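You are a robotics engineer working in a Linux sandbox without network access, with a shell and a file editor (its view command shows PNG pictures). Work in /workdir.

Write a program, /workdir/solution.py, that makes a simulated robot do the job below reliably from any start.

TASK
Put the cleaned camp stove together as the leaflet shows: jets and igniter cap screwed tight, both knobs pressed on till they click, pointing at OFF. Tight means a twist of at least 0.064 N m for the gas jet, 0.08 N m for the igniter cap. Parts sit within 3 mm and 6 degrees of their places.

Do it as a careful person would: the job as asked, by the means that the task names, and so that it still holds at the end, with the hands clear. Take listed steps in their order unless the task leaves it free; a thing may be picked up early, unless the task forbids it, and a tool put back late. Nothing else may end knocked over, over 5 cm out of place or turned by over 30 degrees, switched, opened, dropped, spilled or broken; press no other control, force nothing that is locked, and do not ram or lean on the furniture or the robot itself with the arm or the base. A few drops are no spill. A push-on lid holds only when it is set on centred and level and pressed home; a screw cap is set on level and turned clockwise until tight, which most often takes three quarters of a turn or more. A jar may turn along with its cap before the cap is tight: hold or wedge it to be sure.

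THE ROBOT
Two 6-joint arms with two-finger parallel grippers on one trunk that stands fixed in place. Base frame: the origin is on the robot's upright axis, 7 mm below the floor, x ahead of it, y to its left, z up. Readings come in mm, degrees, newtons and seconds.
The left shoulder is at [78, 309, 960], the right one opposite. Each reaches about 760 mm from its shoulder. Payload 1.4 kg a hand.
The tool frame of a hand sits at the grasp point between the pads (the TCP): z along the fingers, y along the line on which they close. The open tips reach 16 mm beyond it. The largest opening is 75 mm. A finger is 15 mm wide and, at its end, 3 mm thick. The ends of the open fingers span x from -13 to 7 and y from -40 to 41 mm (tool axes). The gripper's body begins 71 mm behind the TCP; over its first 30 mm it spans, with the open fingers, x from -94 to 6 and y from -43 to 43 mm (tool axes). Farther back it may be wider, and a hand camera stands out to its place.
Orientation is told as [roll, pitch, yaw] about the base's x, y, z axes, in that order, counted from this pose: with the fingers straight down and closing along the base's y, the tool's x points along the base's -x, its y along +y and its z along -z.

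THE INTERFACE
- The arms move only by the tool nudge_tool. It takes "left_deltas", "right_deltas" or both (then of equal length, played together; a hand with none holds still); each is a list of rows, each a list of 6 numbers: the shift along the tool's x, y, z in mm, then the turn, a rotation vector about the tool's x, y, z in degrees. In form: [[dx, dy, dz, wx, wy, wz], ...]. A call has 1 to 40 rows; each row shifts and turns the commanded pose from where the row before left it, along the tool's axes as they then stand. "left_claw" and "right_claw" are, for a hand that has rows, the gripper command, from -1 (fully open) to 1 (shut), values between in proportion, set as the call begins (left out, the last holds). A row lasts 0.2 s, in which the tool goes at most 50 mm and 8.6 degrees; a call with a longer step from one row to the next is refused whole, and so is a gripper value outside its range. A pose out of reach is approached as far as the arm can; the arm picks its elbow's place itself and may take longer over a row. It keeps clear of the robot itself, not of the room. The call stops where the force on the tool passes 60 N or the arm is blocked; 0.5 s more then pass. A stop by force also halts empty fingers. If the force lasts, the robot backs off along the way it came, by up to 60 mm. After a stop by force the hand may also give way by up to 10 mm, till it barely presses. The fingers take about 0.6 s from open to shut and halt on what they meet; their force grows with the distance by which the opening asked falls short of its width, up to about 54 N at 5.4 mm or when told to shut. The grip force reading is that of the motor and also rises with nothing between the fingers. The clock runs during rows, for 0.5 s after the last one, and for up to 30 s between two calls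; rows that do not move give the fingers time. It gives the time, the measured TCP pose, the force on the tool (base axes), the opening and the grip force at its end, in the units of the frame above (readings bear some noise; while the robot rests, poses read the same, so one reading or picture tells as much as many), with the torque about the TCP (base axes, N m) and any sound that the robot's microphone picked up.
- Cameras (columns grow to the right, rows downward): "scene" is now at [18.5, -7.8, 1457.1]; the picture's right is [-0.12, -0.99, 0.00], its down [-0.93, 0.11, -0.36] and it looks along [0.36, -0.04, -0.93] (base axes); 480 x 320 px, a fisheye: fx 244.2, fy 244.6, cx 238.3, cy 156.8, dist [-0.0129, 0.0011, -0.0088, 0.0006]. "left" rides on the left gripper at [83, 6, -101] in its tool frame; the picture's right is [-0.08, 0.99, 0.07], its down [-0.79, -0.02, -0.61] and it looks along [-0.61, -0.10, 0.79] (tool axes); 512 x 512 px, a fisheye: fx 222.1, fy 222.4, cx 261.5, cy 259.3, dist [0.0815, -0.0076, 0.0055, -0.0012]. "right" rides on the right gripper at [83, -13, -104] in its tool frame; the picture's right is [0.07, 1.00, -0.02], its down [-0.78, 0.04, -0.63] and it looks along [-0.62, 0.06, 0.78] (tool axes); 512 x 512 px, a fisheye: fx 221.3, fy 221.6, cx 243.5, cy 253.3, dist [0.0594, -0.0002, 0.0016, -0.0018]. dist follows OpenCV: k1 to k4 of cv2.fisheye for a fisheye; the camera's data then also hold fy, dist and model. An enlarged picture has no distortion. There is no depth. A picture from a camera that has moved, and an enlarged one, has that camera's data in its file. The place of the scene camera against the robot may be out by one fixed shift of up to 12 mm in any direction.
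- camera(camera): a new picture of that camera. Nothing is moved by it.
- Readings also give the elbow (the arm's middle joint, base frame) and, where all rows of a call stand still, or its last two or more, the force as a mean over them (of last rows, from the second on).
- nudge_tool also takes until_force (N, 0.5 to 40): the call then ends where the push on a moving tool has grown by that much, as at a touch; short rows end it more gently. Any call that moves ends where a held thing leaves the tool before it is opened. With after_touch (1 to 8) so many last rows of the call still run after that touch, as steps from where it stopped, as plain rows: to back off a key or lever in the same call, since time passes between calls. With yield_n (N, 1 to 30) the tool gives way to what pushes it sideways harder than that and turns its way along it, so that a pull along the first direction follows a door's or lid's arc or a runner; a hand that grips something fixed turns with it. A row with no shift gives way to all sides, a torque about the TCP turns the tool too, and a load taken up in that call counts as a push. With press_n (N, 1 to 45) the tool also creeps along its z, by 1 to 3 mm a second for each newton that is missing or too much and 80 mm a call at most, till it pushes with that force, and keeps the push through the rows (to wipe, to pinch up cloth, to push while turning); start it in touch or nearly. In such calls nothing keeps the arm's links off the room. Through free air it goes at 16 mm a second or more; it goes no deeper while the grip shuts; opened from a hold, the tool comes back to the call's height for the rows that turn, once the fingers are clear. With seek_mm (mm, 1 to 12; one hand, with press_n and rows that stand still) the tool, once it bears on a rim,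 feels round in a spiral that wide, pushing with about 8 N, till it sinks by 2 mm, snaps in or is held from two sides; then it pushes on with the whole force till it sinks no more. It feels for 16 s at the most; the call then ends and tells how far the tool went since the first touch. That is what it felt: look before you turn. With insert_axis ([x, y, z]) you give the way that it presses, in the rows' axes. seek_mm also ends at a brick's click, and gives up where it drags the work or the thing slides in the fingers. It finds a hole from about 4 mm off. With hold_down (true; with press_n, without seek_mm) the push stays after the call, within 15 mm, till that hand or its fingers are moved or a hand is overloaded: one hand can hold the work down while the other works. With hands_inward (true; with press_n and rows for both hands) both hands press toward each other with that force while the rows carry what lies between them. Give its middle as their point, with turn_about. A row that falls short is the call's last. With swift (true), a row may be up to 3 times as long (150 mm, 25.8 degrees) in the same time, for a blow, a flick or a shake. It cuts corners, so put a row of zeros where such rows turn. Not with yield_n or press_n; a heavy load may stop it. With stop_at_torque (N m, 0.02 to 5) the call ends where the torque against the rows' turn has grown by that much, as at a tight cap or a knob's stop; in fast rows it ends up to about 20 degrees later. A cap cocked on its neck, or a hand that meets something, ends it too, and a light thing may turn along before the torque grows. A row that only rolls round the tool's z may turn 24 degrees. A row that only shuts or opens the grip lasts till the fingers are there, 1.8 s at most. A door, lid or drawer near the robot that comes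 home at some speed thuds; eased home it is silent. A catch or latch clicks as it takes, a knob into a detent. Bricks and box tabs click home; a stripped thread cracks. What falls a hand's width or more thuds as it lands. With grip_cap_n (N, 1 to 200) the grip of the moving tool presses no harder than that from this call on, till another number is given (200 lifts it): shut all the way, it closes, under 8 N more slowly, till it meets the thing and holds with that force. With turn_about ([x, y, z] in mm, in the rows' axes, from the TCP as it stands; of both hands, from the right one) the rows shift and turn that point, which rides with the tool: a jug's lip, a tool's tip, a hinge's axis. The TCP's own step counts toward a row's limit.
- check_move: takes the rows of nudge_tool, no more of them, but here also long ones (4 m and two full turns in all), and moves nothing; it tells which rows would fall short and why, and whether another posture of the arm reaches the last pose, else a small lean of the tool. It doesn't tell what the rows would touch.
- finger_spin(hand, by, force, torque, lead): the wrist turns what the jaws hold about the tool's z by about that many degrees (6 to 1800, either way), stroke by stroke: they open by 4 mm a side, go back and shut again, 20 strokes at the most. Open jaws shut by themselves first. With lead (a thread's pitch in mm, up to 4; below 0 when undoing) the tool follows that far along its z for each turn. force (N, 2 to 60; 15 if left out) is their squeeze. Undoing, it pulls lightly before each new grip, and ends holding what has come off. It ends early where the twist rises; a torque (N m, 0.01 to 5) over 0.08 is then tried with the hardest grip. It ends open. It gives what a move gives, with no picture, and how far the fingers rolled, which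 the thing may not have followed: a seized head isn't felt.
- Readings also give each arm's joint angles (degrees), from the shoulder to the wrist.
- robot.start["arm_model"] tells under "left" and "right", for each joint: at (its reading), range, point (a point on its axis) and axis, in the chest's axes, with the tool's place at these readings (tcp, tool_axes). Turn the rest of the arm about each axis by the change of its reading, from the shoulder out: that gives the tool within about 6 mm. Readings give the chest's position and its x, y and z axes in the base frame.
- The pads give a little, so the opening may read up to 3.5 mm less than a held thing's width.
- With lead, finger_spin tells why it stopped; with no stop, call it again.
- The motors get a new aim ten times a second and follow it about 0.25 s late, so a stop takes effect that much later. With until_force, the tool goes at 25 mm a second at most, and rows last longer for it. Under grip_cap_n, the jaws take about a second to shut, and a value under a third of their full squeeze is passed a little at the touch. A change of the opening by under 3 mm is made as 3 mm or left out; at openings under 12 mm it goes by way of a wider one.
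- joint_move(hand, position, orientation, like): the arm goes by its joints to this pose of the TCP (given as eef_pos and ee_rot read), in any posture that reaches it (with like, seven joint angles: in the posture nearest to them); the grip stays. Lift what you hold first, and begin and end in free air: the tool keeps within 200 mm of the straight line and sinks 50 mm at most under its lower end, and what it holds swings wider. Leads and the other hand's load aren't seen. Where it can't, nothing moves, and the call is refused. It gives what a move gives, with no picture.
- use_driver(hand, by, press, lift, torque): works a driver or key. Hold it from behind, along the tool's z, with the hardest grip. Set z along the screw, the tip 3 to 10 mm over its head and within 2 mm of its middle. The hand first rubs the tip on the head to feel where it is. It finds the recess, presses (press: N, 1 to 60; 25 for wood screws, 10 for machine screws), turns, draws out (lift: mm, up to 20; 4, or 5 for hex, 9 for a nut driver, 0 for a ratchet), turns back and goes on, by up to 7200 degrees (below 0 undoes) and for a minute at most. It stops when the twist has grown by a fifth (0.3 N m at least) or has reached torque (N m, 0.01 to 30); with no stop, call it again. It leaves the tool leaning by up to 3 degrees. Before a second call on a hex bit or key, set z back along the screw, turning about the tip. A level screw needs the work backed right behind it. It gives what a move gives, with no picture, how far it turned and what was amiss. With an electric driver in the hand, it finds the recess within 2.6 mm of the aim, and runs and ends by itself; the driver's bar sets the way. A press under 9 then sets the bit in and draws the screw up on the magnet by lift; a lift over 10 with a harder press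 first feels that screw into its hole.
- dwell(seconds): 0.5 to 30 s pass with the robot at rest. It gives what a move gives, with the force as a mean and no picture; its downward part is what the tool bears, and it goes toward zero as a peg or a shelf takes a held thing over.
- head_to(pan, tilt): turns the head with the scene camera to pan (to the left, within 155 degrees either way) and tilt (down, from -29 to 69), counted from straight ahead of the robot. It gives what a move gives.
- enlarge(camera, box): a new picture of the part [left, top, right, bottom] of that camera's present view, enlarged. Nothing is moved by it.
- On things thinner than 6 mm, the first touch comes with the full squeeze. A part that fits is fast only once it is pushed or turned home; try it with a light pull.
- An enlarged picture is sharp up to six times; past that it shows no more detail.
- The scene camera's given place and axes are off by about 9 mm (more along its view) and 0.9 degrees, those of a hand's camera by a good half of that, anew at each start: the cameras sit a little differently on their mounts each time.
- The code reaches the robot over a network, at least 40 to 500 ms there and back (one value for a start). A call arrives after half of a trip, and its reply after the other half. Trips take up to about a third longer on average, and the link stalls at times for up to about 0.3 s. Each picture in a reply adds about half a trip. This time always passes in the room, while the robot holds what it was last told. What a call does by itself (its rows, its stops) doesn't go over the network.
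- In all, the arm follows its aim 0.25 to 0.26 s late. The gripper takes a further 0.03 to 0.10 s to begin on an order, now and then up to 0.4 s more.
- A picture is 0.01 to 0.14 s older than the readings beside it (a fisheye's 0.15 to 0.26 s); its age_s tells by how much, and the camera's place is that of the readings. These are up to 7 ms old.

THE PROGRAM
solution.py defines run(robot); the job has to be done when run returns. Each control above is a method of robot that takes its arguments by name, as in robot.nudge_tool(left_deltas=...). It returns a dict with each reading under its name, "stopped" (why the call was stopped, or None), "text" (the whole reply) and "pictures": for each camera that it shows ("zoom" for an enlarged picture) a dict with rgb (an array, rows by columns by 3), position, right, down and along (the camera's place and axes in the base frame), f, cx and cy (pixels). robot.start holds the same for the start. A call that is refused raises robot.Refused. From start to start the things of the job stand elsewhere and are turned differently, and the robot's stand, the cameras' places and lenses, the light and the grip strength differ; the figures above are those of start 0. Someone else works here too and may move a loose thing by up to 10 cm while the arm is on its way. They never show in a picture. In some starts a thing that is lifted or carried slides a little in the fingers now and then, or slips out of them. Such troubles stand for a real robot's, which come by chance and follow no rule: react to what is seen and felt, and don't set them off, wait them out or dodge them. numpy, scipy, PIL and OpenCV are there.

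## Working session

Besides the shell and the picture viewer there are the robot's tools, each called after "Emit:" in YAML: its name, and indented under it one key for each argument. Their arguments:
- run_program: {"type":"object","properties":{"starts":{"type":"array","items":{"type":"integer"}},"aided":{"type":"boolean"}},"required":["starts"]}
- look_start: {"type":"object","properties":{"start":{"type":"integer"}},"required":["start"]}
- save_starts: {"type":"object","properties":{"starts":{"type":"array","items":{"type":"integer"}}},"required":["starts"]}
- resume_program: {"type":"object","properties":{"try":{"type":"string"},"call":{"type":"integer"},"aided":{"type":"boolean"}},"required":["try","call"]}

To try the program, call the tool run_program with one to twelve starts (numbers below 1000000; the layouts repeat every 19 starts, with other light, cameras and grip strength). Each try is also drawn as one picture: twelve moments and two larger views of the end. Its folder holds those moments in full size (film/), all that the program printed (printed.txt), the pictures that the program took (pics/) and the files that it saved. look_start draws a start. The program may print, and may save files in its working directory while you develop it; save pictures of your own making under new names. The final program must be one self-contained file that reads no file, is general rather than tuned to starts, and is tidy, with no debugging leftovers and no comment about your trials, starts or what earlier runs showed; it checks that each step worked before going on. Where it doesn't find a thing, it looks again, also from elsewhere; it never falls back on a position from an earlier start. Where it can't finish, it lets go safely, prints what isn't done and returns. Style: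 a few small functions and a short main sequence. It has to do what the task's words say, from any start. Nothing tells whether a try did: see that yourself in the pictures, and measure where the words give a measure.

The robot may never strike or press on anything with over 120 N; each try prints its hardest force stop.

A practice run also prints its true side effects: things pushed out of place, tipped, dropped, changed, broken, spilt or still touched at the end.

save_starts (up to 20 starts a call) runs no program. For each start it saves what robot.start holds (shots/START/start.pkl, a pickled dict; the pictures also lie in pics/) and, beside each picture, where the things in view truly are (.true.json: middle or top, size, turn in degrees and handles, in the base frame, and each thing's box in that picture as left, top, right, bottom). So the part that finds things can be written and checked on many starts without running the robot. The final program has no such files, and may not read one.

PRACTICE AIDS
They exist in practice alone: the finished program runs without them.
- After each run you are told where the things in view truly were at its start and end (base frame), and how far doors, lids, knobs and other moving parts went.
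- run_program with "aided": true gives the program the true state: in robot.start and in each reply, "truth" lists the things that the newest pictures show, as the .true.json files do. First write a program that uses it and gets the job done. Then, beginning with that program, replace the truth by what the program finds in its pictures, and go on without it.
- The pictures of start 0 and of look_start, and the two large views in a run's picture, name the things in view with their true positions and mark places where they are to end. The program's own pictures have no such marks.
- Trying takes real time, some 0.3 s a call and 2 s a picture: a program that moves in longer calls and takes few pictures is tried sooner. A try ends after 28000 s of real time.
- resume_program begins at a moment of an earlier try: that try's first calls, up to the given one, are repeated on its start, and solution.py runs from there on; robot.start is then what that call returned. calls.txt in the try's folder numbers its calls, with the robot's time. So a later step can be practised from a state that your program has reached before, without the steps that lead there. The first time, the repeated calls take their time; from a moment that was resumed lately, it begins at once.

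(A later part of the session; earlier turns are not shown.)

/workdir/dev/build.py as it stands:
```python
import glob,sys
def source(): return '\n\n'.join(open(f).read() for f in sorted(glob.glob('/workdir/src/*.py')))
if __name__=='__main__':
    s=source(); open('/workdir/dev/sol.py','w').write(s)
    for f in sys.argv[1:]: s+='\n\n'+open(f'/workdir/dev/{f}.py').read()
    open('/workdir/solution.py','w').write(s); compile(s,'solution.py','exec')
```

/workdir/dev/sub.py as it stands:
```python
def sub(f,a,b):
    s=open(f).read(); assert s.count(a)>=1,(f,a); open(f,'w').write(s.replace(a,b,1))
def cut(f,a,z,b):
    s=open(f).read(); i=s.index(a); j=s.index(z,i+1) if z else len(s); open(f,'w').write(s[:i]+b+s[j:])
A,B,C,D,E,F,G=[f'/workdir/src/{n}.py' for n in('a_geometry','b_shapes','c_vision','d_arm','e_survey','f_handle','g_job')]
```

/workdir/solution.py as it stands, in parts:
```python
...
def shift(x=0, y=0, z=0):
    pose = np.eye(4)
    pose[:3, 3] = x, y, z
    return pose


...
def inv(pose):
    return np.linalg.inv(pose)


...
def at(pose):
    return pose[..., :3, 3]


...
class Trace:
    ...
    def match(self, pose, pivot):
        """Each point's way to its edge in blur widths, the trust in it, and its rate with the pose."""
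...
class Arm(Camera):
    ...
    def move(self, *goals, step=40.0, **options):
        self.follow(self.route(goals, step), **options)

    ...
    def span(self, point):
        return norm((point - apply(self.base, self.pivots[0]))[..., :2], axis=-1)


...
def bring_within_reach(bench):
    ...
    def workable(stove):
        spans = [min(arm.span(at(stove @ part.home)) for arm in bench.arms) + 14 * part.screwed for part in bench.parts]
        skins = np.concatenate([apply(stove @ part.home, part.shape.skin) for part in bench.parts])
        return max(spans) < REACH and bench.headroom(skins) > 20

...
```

```bash
cd /workdir && cat src/f_handle.py
```

```text
# ---------------------------------------------------------------- planning

LEANS = np.arange(0, 45, 5)


@dataclass
class Transfer:
    cost: float
    arm: Arm
    grasp: np.ndarray  # the tool's pose in the part's frame
    turn: np.ndarray  # about the upright, at the goal, as the part's symmetry allows
    spot: np.ndarray = None  # the goal, if it is not the part's home


def strain(arm, poses, openings, points):
    """How awkward each pose of the tool is, with the opening that it needs and the one that it wants.

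    The strain is infinite where the pose is out of reach or the hand meets one of the points.
    """
    angles, miss = arm.solve(poses, margin=3)
    slack = np.minimum(angles - arm.offsets - arm.low, arm.high + arm.offsets - angles)
    costs = np.exp(-slack / (6, 6, 12, 6, 6, 6)) @ (4, 4, 10, 4, 4, 4) + (angles[:, 5] / 70) ** 2
    costs += np.where(miss < 0.5, tilt_of(poses @ FINGERS_DOWN) / 25, np.inf)
    points = points[norm(points - at(poses[0]), axis=1) < 190]
    for i in np.flatnonzero(miss < 0.5):
        needed, wanted = (arm.clearance(poses[i], opening, points) for opening in openings)
        costs[i] += 12 * np.exp(-needed / 2.5) + 6.5 * np.exp(-max(wanted, 0) / 2.5) if needed > -2 else np.inf
    return costs


def easiest_reach(arms, point, openings, obstacles, yaws=range(0, 360, 10), leans=LEANS):
    """The arm and the pose with which the fingertips get to a point most easily."""
    poses = np.array([hand_pose(point, yaw, lean) for lean in leans for yaw in yaws])
    costs = np.array([strain(arm, poses, openings, obstacles) for arm in arms])
    if costs.min() == np.inf:
        raise Trouble("a place is out of reach")
    arm, pose = np.unravel_index(costs.argmin(), costs.shape)
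    return arms[arm], poses[pose]


@lru_cache(None)
def grasps(part):
    """The ways to hold a part: the tool's pose in the part's frame for each lean and yaw."""
    yaws = range(0, 360, 90 if part.period == 90 else 10)
    return np.array([[spin(yaw) @ hand_pose(part.grip_point, 0, lean) for yaw in yaws] for lean in LEANS])


def surroundings(bench, part, pose):
    """The points that the hand has to keep clear of as it holds the part at a pose."""
    def beside(points):
        return points[norm((points - at(pose))[:, :2], axis=1) > part.radius + 1]

    points = bench.obstacles(but=part)
    if part.kind != "pan support" and norm(at(pose) - at(bench.stove @ part.home)) < 12:
        points = beside(points)
    return np.r_[points, beside(apply(pose, part.shape.skin))] if part.kind == "burner head" else points


def grasp_costs(bench, part, pose, play):
    """The strain of holding the part at a pose, by arm, lean and yaw, with the fingers opening by so much play."""
    points = surroundings(bench, part, pose)
    poses, openings = (pose @ grasps(part)).reshape(-1, 4, 4), (part.grip_width + 4, part.grip_width + play)
    return np.reshape([strain(arm, poses, openings, points) for arm in bench.arms], (2, len(LEANS), -1))


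def best_transfer(bench, part, taking, putting, spot=None):
    """The arm and the grasp that are easiest at both ends."""
    costs = taking[..., None] + putting[..., None, :]
    if part.period == 360:
        costs[..., np.eye(costs.shape[-1]) == 0] = np.inf
    arm, lean, take, put = np.unravel_index(costs.argmin(), costs.shape)
    turn = spin(360 * (put - take) / costs.shape[-1])
    return Transfer(costs.min(), bench.arms[arm], grasps(part)[lean, take], turn, spot)


def free_spot(bench, part, yaw, arms):
    """A roomy place on a tray or the stove, handy for the arms, where the part can stand at this yaw."""
    on_tray = list(product(range(-150, 151, 10), range(-100, 101, 10), [TRAY_Z - TABLE_Z]))
    on_stove = list(product(range(-135, 136, 10), [PANEL_Y], [0]))
    spots = np.concatenate([apply(tray, on_tray) for tray in bench.trays])
    obstacles = bench.obstacles(but=part)
    obstacles = obstacles[obstacles[:, 2] > bench.floor(obstacles) + 1, :2]
    outline = apply(spin(yaw), part.shape.skin[::1 + len(part.shape.skin) // 150])
    if part.kind != "pan support":
        spots, outline = np.r_[spots, apply(bench.stove, on_stove)], np.r_[outline, outline[::4] / 3]
    room = KDTree(obstacles).query((spots[:, None] + outline)[..., :2], distance_upper_bound=20)[0].min(axis=1)
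    stretch = np.max([np.abs(arm.span(spots) - 400) for arm in arms], axis=0)
    return shift(*spots[(60 * np.exp(-room / 5) + (stretch / 50) ** 2).argmin()]) @ spin(yaw)


def plan_transfer(bench, part, detour):
    """The part's next transfer: home, or to a stopover for a new grasp or the other hand, if that is worth a detour."""
    taking = grasp_costs(bench, part, part.pose, 14)
    for line in part.vain_grips:
        taking += 15 * (np.abs((part.pose @ grasps(part))[..., 1] @ line) > 0.993)
    putting = grasp_costs(bench, part, bench.stove @ part.home, 9)
    if part.screwed:
        putting = np.max([np.roll(putting, steps, axis=2) for steps in range(5)], axis=0)
    choices = [best_transfer(bench, part, taking, putting)]
    if choices[0].cost > putting.min() + 2 + detour:
        for yaw, arms in product(range(0, part.period or 1, 30), ([bench.nearer_arm(at(part.pose))], bench.arms)):
            spot = free_spot(bench, part, yaw, arms)
            there = grasp_costs(bench, part, spot, 14)
            first = best_transfer(bench, part, taking, there, spot)
            first.cost = np.hypot(first.cost, best_transfer(bench, part, there, putting).cost) + detour
            choices.append(first)
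    best = min(choices, key=lambda choice: choice.cost)
    log("PLAN", part.name, best.arm.name, round(choices[0].cost, 1), round(best.cost, 1), tool_numbers(part.pose @ best.grasp).round(), "HOME" if best.spot is None else "STOPOVER", tool_numbers((bench.stove @ part.home if best.spot is None else best.spot) @ best.turn @ best.grasp).round())
    if best.cost == np.inf:
        raise Trouble(f"no grasp brings the {part.name} to its place")
    return best


# ---------------------------------------------------------------- handling

FOUND = 0.45  # the least share of a part's outline that counts as seeing it
CONFIRMED = 0.27  # the same where its place is well known
BLURS = np.array([12, 8, 4, 2, 1, 0.5, 0.25])
THREAD = 3 * 360


def travel(bench, arm, goal, load=((0, 0, 16),), **options):
    """Go up, across and down to a pose, with the load's points over everything and clear of the leaflet."""
    def aloft(pose, margin):
        points = apply(pose, load)
        back = min(0, bench.headroom(points) - margin) * bench.leaflet[:3, 0]
        return back, max(0, bench.obstacles()[:, 2].max() + 30 + 4 * arm.weight - points[:, 2].min()) * UP

    back, rise = aloft(arm.pose, 50)
    up, over = shift(*back + rise) @ arm.pose, shift(*np.add(*aloft(goal, 28))) @ goal
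    descent = [shift(*share * (at(over) - at(goal))) @ goal for share in (1, 1, 0.4, 0.2, 0.07, 0, 0)]
    for stage in ([shift(*back + rise / 2) @ arm.pose, up], descent):
        arm.move(*stage, **options)
        log("stage", at(stage[-1]) - at(arm.forward(arm.aim)), at(arm.forward(arm.aim)) - at(arm.pose))
        if norm(at(arm.forward(arm.aim)) - at(arm.pose)) > 30:
            raise Trouble(f"the {arm.name} hand is held up on its way")


def trace_part(view, part, pose, doubt, turn):
    """The part's pose in a view, expected within so many mm and degrees of a pose, else looked for farther off."""
    middle, blurs = apply(pose, (0, 0, part.height / 2)), np.array([5, 3, 2, 1, 0.5, 0.25])
    near, score = hunt([view], part.shape, pose, (doubt, doubt, doubt, 1, 1, turn), blurs[blurs <= doubt], middle, 5)
    if score < 0.6:
        spread = (9, 9, 7, 5, 5, 25 if part.kind == "gas knob" else 6)
        far, far_score = hunt([view], part.shape, pose, spread, blurs, middle, 20)
        if far_score > max(score, FOUND) + 0.08:
            return far
    if score < (FOUND if doubt > 3 else CONFIRMED):
        raise Trouble(f"the {part.name} is not where it was expected")
    return near


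def sight(bench, part, pose, doubt=3):
    """Set the part's pose by the hand camera. Gives the view."""
    view = part.arm.close_view(apply(pose, (0, 0, part.height / 2)), 1.6 * part.radius + 12 + 2 * doubt)
    view.blockers += bench.things(but=part)
    part.pose = trace_part(view, part, pose, doubt, 0.7 * doubt)
    return view


def sight_stove(bench, arm, point, radius):
    """Set the stove's pose by a wide view of the hand camera and a close view of a point. Gives the close view."""
    def attempt(pose, spread, blur, tries):
        bench.stove = levelled(pose)
        for view in views:
            view.blockers[1:] = bench.placed()
        return hunt(views, STOVE_TOP, bench.stove, spread, BLURS[BLURS <= blur], point, tries)

    expected, near, far = bench.stove, (3.5, 3.5, 3.5, 0.4, 0.4, 0.8), (11, 11, 8, 1, 1, 4)
    for blur, tries, enough in ((12, 12, 0.5), (4, 40, FOUND)):
        views = [arm.wide_view(), arm.close_view(point, radius)]
        stove, score = attempt(expected, near, blur=4, tries=1)
        if score < 0.6 or norm(at(stove) - at(expected)) > 5:
            other, other_score = attempt(expected, far, blur, tries)
            stove, score = attempt(other if other_score > score else stove, near, blur=2, tries=5)
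        if score > enough:
            bench.stove = stove
            return views[1]
    bench.stove = expected
    raise Trouble("the stove is not where it was expected")


def inspect(bench, part, at_home=False):
    """Set the poses of the stove and of a part over it from the same pictures. Gives the view of the part."""
    if at_home:
        part.pose = bench.stove @ part.home
    view = sight_stove(bench, part.arm, apply(part.pose, (0, 0, part.height / 4)), 1.3 * part.radius + 24)
    view.blockers[1:] = bench.things(but=part)
    turn = 8 if at_home and part.kind == "gas knob" else 2
    part.pose = trace_part(view, part, bench.stove @ part.home if at_home else part.pose, 3, turn)
    return view


def misplacement(bench, part):
    """How far the part is from its home: aside, above, and in degrees of tilt or turn."""
    pose = inv(bench.stove @ part.home) @ part.pose
    turn = wrap(yaw_of(pose), part.period) if part.period else 0
    return norm(at(pose)[:2]), at(pose)[2], np.hypot(turn, tilt_of(pose))


def approach(bench, part, grasp):
    """Bring the open hand over the part and see how it stands."""
    planned = part.pose
    bench.clear(but=part.arm)
    travel(bench, part.arm, shift(0, 0, part.grip_depth + 20) @ planned @ grasp, opening=75)
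    orient(sight(bench, part, planned, doubt=7), part)
    if part.period and abs(yaw_of(inv(planned) @ part.pose)) > 20:
        raise Trouble(f"the {part.name} is turned another way")


def grip(bench, part, grasp):
    """Lower the fingers round the part and shut them."""
    arm = part.arm
    aim, miss, obstacles = levelled(part.pose) @ grasp, np.zeros(3), surroundings(bench, part, part.pose)
    opening = max(part.grip_width + np.arange(6, 15, 2),
                  key=lambda width: min((width - part.grip_width) / 2, arm.clearance(aim, width, obstacles) + 2))
    part.vain_grips.append(aim[:, 1])
    arm.move(shift(0, 0, part.grip_depth + 5) @ aim, step=8, opening=opening, rest=1)
    for _ in range(6):
        arm.move(shift(0, 0, 5 + 1.6 * max(0, -miss[2])) @ aim, aim, step=5, rest=1)
        sight(bench, part, levelled(part.pose))
        miss = at(levelled(part.pose) @ grasp) - at(arm.pose)
        log("seen", part.name, error(part, part.pose), "to go", miss)
        if norm(miss) < 2.6:
            break
        aim = shift(*0.6 * miss) @ aim
    if norm(miss) > 5:
        raise Trouble(f"the fingers do not get round the {part.name}")
    arm.follow([], rest=4, opening=0)
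    if not arm.holds(part):
        raise Trouble(f"the fingers have not shut on the {part.name} alone")
    part.vain_grips, arm.heard = [], ""


def pull_off(part):
    """Pull harder and harder on a gripped knob until it is heard to come off."""
    arm, start = part.arm, part.arm.aim
    try:
        for force in range(3, 22, 3):
            arm.glide(arm.pushing(start, force * np.array([-0.15, 0, 1])), 2, rest=1)
            log("pull", force, at(arm.pose), at(arm.forward(arm.aim)), ft(arm))
            if "pop" in arm.heard:
                return
        raise Trouble(f"the {part.name} does not come off again")
    finally:
        arm.glide(start, 6, rest=2)


def lift(bench, part):
    """Pull lightly on the gripped part. Tells whether it comes up, or else is fast in its place already."""
    arm, start = part.arm, part.arm.pose
    arm.weight = part.weight
    arm.move(shift(0, 0, 30) @ start, step=10, rest=2)
    aside, _, askew = misplacement(bench, part)
    if part.rest > 0 and aside < 15 and norm(at(arm.pose) - at(start)) < 12:
        if part.screwed or askew < 2.5:
            return False
        pull_off(part)
    if not arm.holds(part):
        raise Trouble(f"the {part.name} is not in the hand")
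    if part.weight:
        arm.weigh()
    part.pose = arm.pose @ inv(start) @ part.pose
    sight(bench, part, part.pose)
    log("held", arm.opening, error(part, part.pose), "rose", at(arm.pose) - at(start))
    return True


def carry(bench, part, goal):
    """Take the held part to a pose."""
    held = inv(part.arm.pose) @ part.pose
    try:
        travel(bench, part.arm, goal @ inv(held), apply(held, part.shape.skin), step=30)
    finally:
        part.pose = part.arm.pose @ held


def lower(part, goal, height):
    """Bring the held part down on a pose from so high above it, and press it on lightly."""
    arm = part.arm
    held, lag = inv(arm.pose) @ part.pose, 0.9 * np.clip(arm.aim - arm.angles, -3, 3)
    path = arm.route([shift(0, 0, height) @ goal @ inv(held), goal @ inv(held)], step=4, angles=arm.angles) + lag
    arm.follow([*path, *np.linspace(path[-1], arm.pushing(path[-1], -3 * UP), 4)[1:]], rest=1)
    part.pose = arm.pose @ held


def let_go(part):
    """Open the fingers and raise them over the part; over a knob so far that the camera sees its arrow."""
    part.arm.release(part.grip_width + 9, part.grip_depth + (36 if part.kind == "gas knob" else 14))


def set_down(bench, part, spot):
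    carry(bench, part, shift(0, 0, 12) @ spot)
    lower(part, spot, 6)
    part.pose = levelled(part.pose)
    part.pose[2, 3] = spot[2, 3]
    let_go(part)


def seat(bench, part, turn):
    """Set the held part on its home, lifting and correcting until it has dropped in."""
    arm, target, bias = part.arm, shift(0, 0, part.rest) @ part.home @ turn, np.zeros(3)
    clear = part.entry - part.rest + 4
    carry(bench, part, bench.stove @ shift(0, 0, clear + 9) @ target)
    for attempt in range(10):
        inspect(bench, part)
        log("hover", rel(bench, part, turn))
        lower(part, shift(*bias) @ bench.stove @ target, clear)
        inspect(bench, part)
        log("lowered", rel(bench, part, turn), ft(arm))
        aside, above, askew = misplacement(bench, part)
        play = min(1.5 + 0.15 * attempt, 2.2) if part.kind == "burner cap" else part.slack
        if aside < play and above < max(part.rest + 1.7, 3) and askew < 3:
            return
        bias += (at(bench.stove @ target) - at(part.pose)) * (0.4, 0.4, 0)
        held = inv(arm.pose) @ part.pose
        arm.move(shift(0, 0, 6) @ arm.pose, *(shift(*bias) @ bench.stove @ shift(0, 0, clear + extra) @ target @ inv(held)
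                                              for extra in (14, 6)), step=10, rest=1)
        part.pose = arm.pose @ held
    raise Trouble(f"the {part.name} does not drop into its place")


def widest_stroke(bench, part):
    """Joint angles along the longest clockwise swing of the hand about the part."""
    home = bench.stove @ part.home
    free = grasp_costs(bench, part, home, 8)[bench.arms.index(part.arm)] < 10
    runs = [(np.roll(row[::-1], first + 1).argmin(), -lean, first)
            for lean, row in enumerate(free) for first in range(len(row))]
    length, lean, first = max(runs)
    if length < 4:
        raise Trouble(f"there is no room to turn the {part.name}")
    spare = max(0, length - 19) // 2
    home[:2, 3] = part.pose[:2, 3]
    return part.arm.solve(home @ grasps(part)[-lean, first - np.arange(spare, length - spare)])[0]


def swing_back(part, stroke):
    """Open the fingers and swing them round the part to the start of the stroke."""
    arm = part.arm
    here = np.abs(stroke[:, 5] - arm.angles[5]).argmin()
    onto = arm.route([arm.forward(stroke[here])], angles=arm.angles)
    arm.follow([arm.angles] * 2 + [*onto, *stroke[:here:2][::-1]], rest=2, opening=part.grip_width + 8, swift=True)


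def regrip(bench, part, stroke, squeeze):
    """Swing back along a stroke, see where the part now stands and grip it afresh. Gives the next stroke."""
    for _ in range(3):
        swing_back(part, stroke[2:])
        inspect(bench, part, at_home=True)
        log("regrip", rel(bench, part))
        stroke = widest_stroke(bench, part)
        swing_back(part, stroke)
        part.arm.follow([], rest=4, opening=0, squeeze=squeeze)
        if part.arm.holds(part):
            return stroke
    raise Trouble(f"the fingers miss the {part.name}")


def run_down(bench, part):
    """Start the held part on its thread and spin it most of the way down."""
    arm = part.arm
    start = arm.route([about(at(part.pose), spin(-yaw)) @ arm.pose for yaw in range(5, 41, 5)], angles=arm.angles)
    with suppress(Trouble):
        arm.follow(arm.pushing(start, -3 * UP))
    stroke, steps_left = widest_stroke(bench, part), (THREAD - 60) // 10
    log("stroke", len(stroke), tool_numbers(arm.forward(stroke[0])), tool_numbers(arm.forward(stroke[-1])))
    while steps_left > 3:
        stroke = regrip(bench, part, stroke, MILD_SQUEEZE)
        with suppress(Trouble):
            arm.follow(stroke[1:steps_left + 1], swift=True)
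        steps_left -= len(stroke) - 1


def twists_along(part, stroke, limit=np.inf):
    """The twists against the hand, about the part's axis, along a stroke that ends where they pass a limit."""
    arm, twists = part.arm, []
    offs = [apply(inv(arm.forward(stroke[0])), at(arm.pose))[0]]  # dev
    for angles in stroke[2::2]:
        arm.follow([angles], rest=2)
        lever = (at(arm.pose) - at(part.pose)) / 1000
        twists.append((arm.reading("moment") + np.cross(lever, arm.reading("force")))[2])
        offs.append(apply(inv(arm.forward(angles)), at(arm.pose))[0])  # dev
        if len(twists) > 1 and np.mean(twists[-2:]) > limit:
            break
    log("twist", np.array(twists), "off", np.round(offs), arm.opening)
    return twists


def tighten(bench, part):
    """Turn the part on until the fingers slip on it with enough twist, in more than one fresh grip."""
    arm, needed = part.arm, TIGHT[part.kind]
    stroke, felt = widest_stroke(bench, part), [0] * 6
    swing_back(part, stroke)
    friction = np.mean(twists_along(part, stroke[:13]))
    for count in range(14 + THREAD // (10 * len(stroke))):
        stroke = regrip(bench, part, stroke, squeeze=380 / part.radius + 2 * count)
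        down = misplacement(bench, part)[1] < 1.2
        with suppress(Trouble):
            felt += twists_along(part, stroke, friction + 0.7 * needed)
            if down and arm.holds(part) and min(np.median(felt[-6:]), np.mean(felt[-2:])) > friction + needed:
                return
    raise Trouble(f"the {part.name} does not get tight")


def touch(arm, pose):
    """Set the fingertips down on what lies at a pose, correcting the aim in the air first."""
    aim = pose
    for height in (7, 5, *[-2] * 7):
        arm.move(shift(0, 0, height + 10) @ aim, shift(0, 0, height) @ aim, step=4, rest=1)
        miss = at(pose) + max(height, 0) * UP - at(arm.pose)
        log("on top", miss)
        if height < 0 and norm(miss[:2]) < 1.6 and miss[2] > -3:
            break
        aim = shift(*0.6 * miss) @ aim
    if norm(miss[:2]) > 3:
        raise Trouble(f"the {arm.name} fingertips do not land where they should")


def press_on(bench, part):
    """Press the knob down with the shut fingertips until it is heard to click."""
    arm, top = easiest_reach([part.arm], apply(part.pose, part.height * UP), (0, 0), bench.obstacles(but=part))
    arm.move(shift(0, 0, 18) @ top, shift(0, 0, 10) @ top, step=7, opening=0, rest=3)
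    try:
        touch(arm, top)
        resting = arm.aim
        for force in range(12, 59, 5):
            arm.press(resting, force)
            log("press", force, at(arm.pose) - at(top), arm.reading("force"))
            if arm.clicked:
                log("snap at", force, ft(arm))
                return
        raise Trouble(f"the {part.name} does not click")
    finally:
        arm.glide(arm.solve(top, arm.angles)[0], 7)
        arm.move(shift(0, 0, 16) @ top, step=8, rest=1, opening=45)
```

```bash
cd /workdir && cat dev/x_dev.py dev/x_a.py; cat dev/S2 dev/T; ls; ls runs 2>/dev/null | tail -5
```

```text
# ---- development harness
import pickle,sys,os,time,json
np.set_printoptions(precision=2,suppress=True,linewidth=200)
LOGF=open('log.txt','w'); os.makedirs('dbg',exist_ok=True)
def log(*a): print(f'[{DEV.n} t{DEV.t:.0f}]',*a,file=LOGF,flush=True)
class DEV: n=0; t=0; k=0; truth={}; robot=None; depth=0; frame=np.eye(4); sc=[]
class Spy:
    def __init__(s,robot): s.r=robot; s.start=robot.start; s.Refused=robot.Refused; DEV.robot=s
    def __getattr__(s,name):
        f=getattr(s.r,name)
        def g(**kw):
            try: r=f(**kw)
            except s.Refused as e: log('REFUSED',name,str(e)[:300]); raise
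            DEV.n+=1; DEV.t=r.get('time_s',DEV.t)
            if r.get('truth'): DEV.truth=r['truth']
            if name in('camera','enlarge') and (r.get('heard') or 'heard' in r['text']): log('  TEXT',name,'HEARD',r.get('heard'))
            if name not in('camera','enlarge'):
                extra=[l for l in r['text'].split('\n') if l and not l.startswith(('time_s','left_','right_','chest','head pan','left joints','right joints','stops so far'))]
                if extra: log('  TEXT',name,' / '.join(extra)[:400])
            return r
        return g
def true_pose(t):
    n=t['name']; P=shift(t['centre'][0],t['centre'][1],t['foot_top_z'][0])@spin(t['yaw'])
    if n=='camp stove': return P@shift(0,18.3,50)
    if 'head' in n: return P@shift(-3.5,-3.5,0)
    return P
def truth(name,near=None):
    c=[t for t in DEV.truth if t['name'].endswith(name)]
    return true_pose(min(c,key=lambda t:0 if near is None else norm(at(true_pose(t))-near))) if c else None
def draw(view,items,col=(255,0,255)):
    img=np.uint8(np.clip(view.rgb,0,255))[...,::-1].copy()
    for shape,pose in items:
        p,w=shape.outline(apply(inv(pose),at(view.pose))); P=apply(pose,p); W=w@pose[:3,:3].T
        ok=view.covers(view.project(P))&~view.blocked(P); P,W=P[ok],W[ok]
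        uv=view.project(P); t=unit(view.project(P+.05*W)-uv)*1.0
        for u,d in zip(uv,t): cv2.line(img,tuple(np.round((u-d)*16).astype(int)),tuple(np.round((u+d)*16).astype(int)),col,1,cv2.LINE_AA,4)
    return img
def spied(f):
    def g(views,shape,pose,*a,**k):
        DEV.depth+=1
        try: P,sc=f(views,shape,pose,*a,**k)
        finally: DEV.depth-=1
        if not DEV.depth:
            DEV.k+=1; DEV.sc.append(sc); who=sys._getframe(1).f_code.co_name
            log(f'  fit#{DEV.k}',who,f'{sc:.2f}',untwist(about(-at(pose),P@inv(pose))))
            for i,v in enumerate(views):
                im=draw(v,[(shape,P)]); cv2.putText(im,f'{DEV.k} c{DEV.n} {who} {sc:.2f}',(4,16),0,.55,(0,255,255),2); cv2.imwrite(f'dbg/{DEV.k:04d}_{i}.jpg',im)
        return P,sc
    return g
fit=spied(fit); hunt=spied(hunt)
def plain(o): return {k:v for k,v in vars(o).items() if isinstance(v,(np.ndarray,float,int,bool,dict)) or v is None}
def dump(objs,**extra): pickle.dump(([plain(o) for o in objs],extra),open(f'state_{DEV.n}.pkl','wb')); log('STATE',DEV.n)
def restore(objs,path):
    d,extra=pickle.load(open(path,'rb')); DEV.n=int(path.split('_')[-1][:-4])
    for o,x in zip(objs,d): vars(o).update(x)
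    return extra
def error(part,pose):
    pose=DEV.frame@pose; T=truth(part.kind,at(pose))
    if T is None: return None
    e=np.r_[at(pose)-at(T),wrap(yaw_of(pose)-yaw_of(T),part.period) if part.period else 0,tilt_of(pose)]
    return e.round(1)
def save(bench,**extra): dump(bench.arms+[bench.head],stove=bench.stove,trays=bench.trays,leaflet=bench.leaflet,level=bench.level,frame=DEV.frame,parts=[(p.pose,p.done,p.arm and bench.arms.index(p.arm)) for p in bench.parts],**extra)
def load(robot,run,n):
    path=f'/workdir/runs/{run}'; robot.start=pickle.load(open(path+'/start.pkl','rb')); pickle.dump(robot.start,open('start.pkl','wb'))
    b=Bench(robot); x=restore(b.arms+[b.head],f'{path}/state_{n}.pkl'); b.stove=x['stove']; b.trays=x['trays']; b.leaflet=x.get('leaflet'); b.level=x.get('level',at(b.trays[0])[2]+50); DEV.frame=x.get('frame',np.eye(4))
    for p,(pose,d,a) in zip(b.parts,x['parts']): p.pose=pose; p.done=d; p.arm=None if a is None else b.arms[a]
    return b,x
def anchor(stove):
    T=truth('camp stove')
    if T is not None: DEV.frame=T@inv(stove); return 'ANCHOR',untwist(inv(stove)@T)
def quiet(f):
    def g(*a,**k):
        DEV.depth+=1
        try: return f(*a,**k)
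        finally: DEV.depth-=1
    return g
spot=quiet(spot)
def rel(b,p,turn=np.eye(4)):
    T=truth(p.kind,at(p.pose)); S=truth('camp stove')
    g=untwist(inv(b.stove@p.home)@p.pose@inv(turn))
    return f'gap {g.round(1)} true {untwist(inv(S@p.home)@T).round(1)[[0,1,2,5]] if T is not None and S is not None else None} sc {np.array(DEV.sc[-2:])}'
def ft(a): return f"F {a.reading('force')} M {a.reading('moment')} lag {(a.sent-a.read).round(2)} open {a.opening} ff {a.reading('finger_force')}"
_run=run
def run(robot):
    pickle.dump(robot.start,open('start.pkl','wb')); _run(Spy(robot))
#!/bin/bash
# S2 run-prefix : troubles only
for d in /workdir/runs/$1*; do echo == $(basename $d) "hovers $(grep -c hover $d/log.txt) stopovers $(grep -c STOPOVER $d/log.txt)"; grep "TROUBLE\|TEXT\|REFUSED" $d/log.txt | grep -v "heard: snap$" | sed 's/  */ /g; s/; the commanded pose is now the measured one//; s/ TEXT nudge_tool//; s/ t[0-9]*\]/]/; s/ hand out of reach, approached as far as the arm can//' | cut -c1-140; done
#!/usr/bin/env python3
import re,glob,sys
for f in sorted(glob.glob(f'/workdir/runs/{sys.argv[1]}*/log.txt')):
    s=f.split('/')[-2]+' '
    for l in open(f):
        m=re.search(r'(lowered|tight|LEFT).*true \[(.*?)\]',l)
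        if m:
            y=float(m[2].split()[-1])
            if m[1]=='lowered': y0=y
            elif m[1]=='LEFT' and ('jet' in l or 'igniter' in l): s+=f'{(y-y0+180)%360-180:.0f} '
    print(s)
__pycache__
dev
pics
runs
shots
solution.py
src
start0
042_start124
042_start126
042_start127
042_start129
042_start131
```

```bash
cd /workdir && PYTHONPATH=dev python3 - <<'EOF'
from sub import *
sub(F,'''        held = inv(arm.pose) @ part.pose
        arm.move(shift(0, 0, 6) @ arm.pose, *(shift(*bias) @ bench.stove @ shift(0, 0, clear + extra) @ target @ inv(held)
                                              for extra in (14, 6)), step=10, rest=1)
''','''        held = inv(arm.pose) @ part.pose
        over = [shift(*bias) @ bench.stove @ shift(0, 0, clear + extra) @ target @ inv(held) for extra in (14, 6)]
        arm.move(shift(0, 0, 6) @ arm.pose, *over, step=10, rest=1)
''')
sub(G,'''        spans = [min(arm.span(at(stove @ part.home)) for arm in bench.arms) + 14 * part.screwed for part in bench.parts]
''','''        spans = [min(arm.span(at(stove @ part.home)) for arm in bench.arms) + 14 * part.screwed
                 for part in bench.parts]
''')
EOF
cat > dev/final.py <<'EOF'
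import re,ast,builtins,collections
from build import source
lines=[l for l in source().split('\n') if not (re.match(r'\s*(log\(|save\(bench\)|if part\.done: continue)',l) or l.endswith('# dev'))]
s='\n'.join(lines)
tree=ast.parse(s)
open('/workdir/solution.py','w').write(s)
print(len(lines),'lines; long:',[i+1 for i,l in enumerate(lines) if len(l)>120])
names=collections.Counter(re.findall(r'[A-Za-z_]\w*',re.sub(r'#.*','',re.sub(r'""".*?"""','',s,flags=re.S))))
defined=set()
for n in ast.walk(tree):
    if isinstance(n,(ast.FunctionDef,ast.ClassDef)): defined.add(n.name)
    elif isinstance(n,ast.Name) and isinstance(n.ctx,ast.Store): defined.add(n.id)
    elif isinstance(n,ast.arg): defined.add(n.arg)
    elif isinstance(n,ast.alias): defined.add((n.asname or n.name))
    elif isinstance(n,ast.ExceptHandler) and n.name: defined.add(n.name)
    elif isinstance(n,ast.Attribute) and isinstance(n.ctx,ast.Store): defined.add(n.attr)
print('once:',[d for d in defined if names[d]<2])
print('undefined:',{n.id for n in ast.walk(tree) if isinstance(n,ast.Name) and n.id not in defined and not hasattr(builtins,n.id)})
for f in ast.walk(tree):
    if isinstance(f,ast.FunctionDef):
        st={n.id for n in ast.walk(f) if isinstance(n,ast.Name) and isinstance(n.ctx,ast.Store)}|{a.arg for a in f.args.args}
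        ld={n.id for n in ast.walk(f) if isinstance(n,ast.Name) and isinstance(n.ctx,ast.Load)}
        u=st-ld-{'_','self'}
        if u: print('unused in',f.name,u)
EOF
cd dev && python3 final.py && grep -n "dev\b\|log(\|DEV" ../solution.py; python3 -c "
import sys; sys.path.insert(0,'/workdir'); import time; t=time.time(); import solution; print('import ok',time.time()-t)"
```

```text
1626 lines; long: []
once: ['run']
undefined: set()
441:    tint = np.log(view.rgb + 12) @ np.float32(shape.tint)
448:    down, right = np.gradient(np.log(view.rgb + 12), axis=(0, 1))
import ok 0.48899292945861816
```

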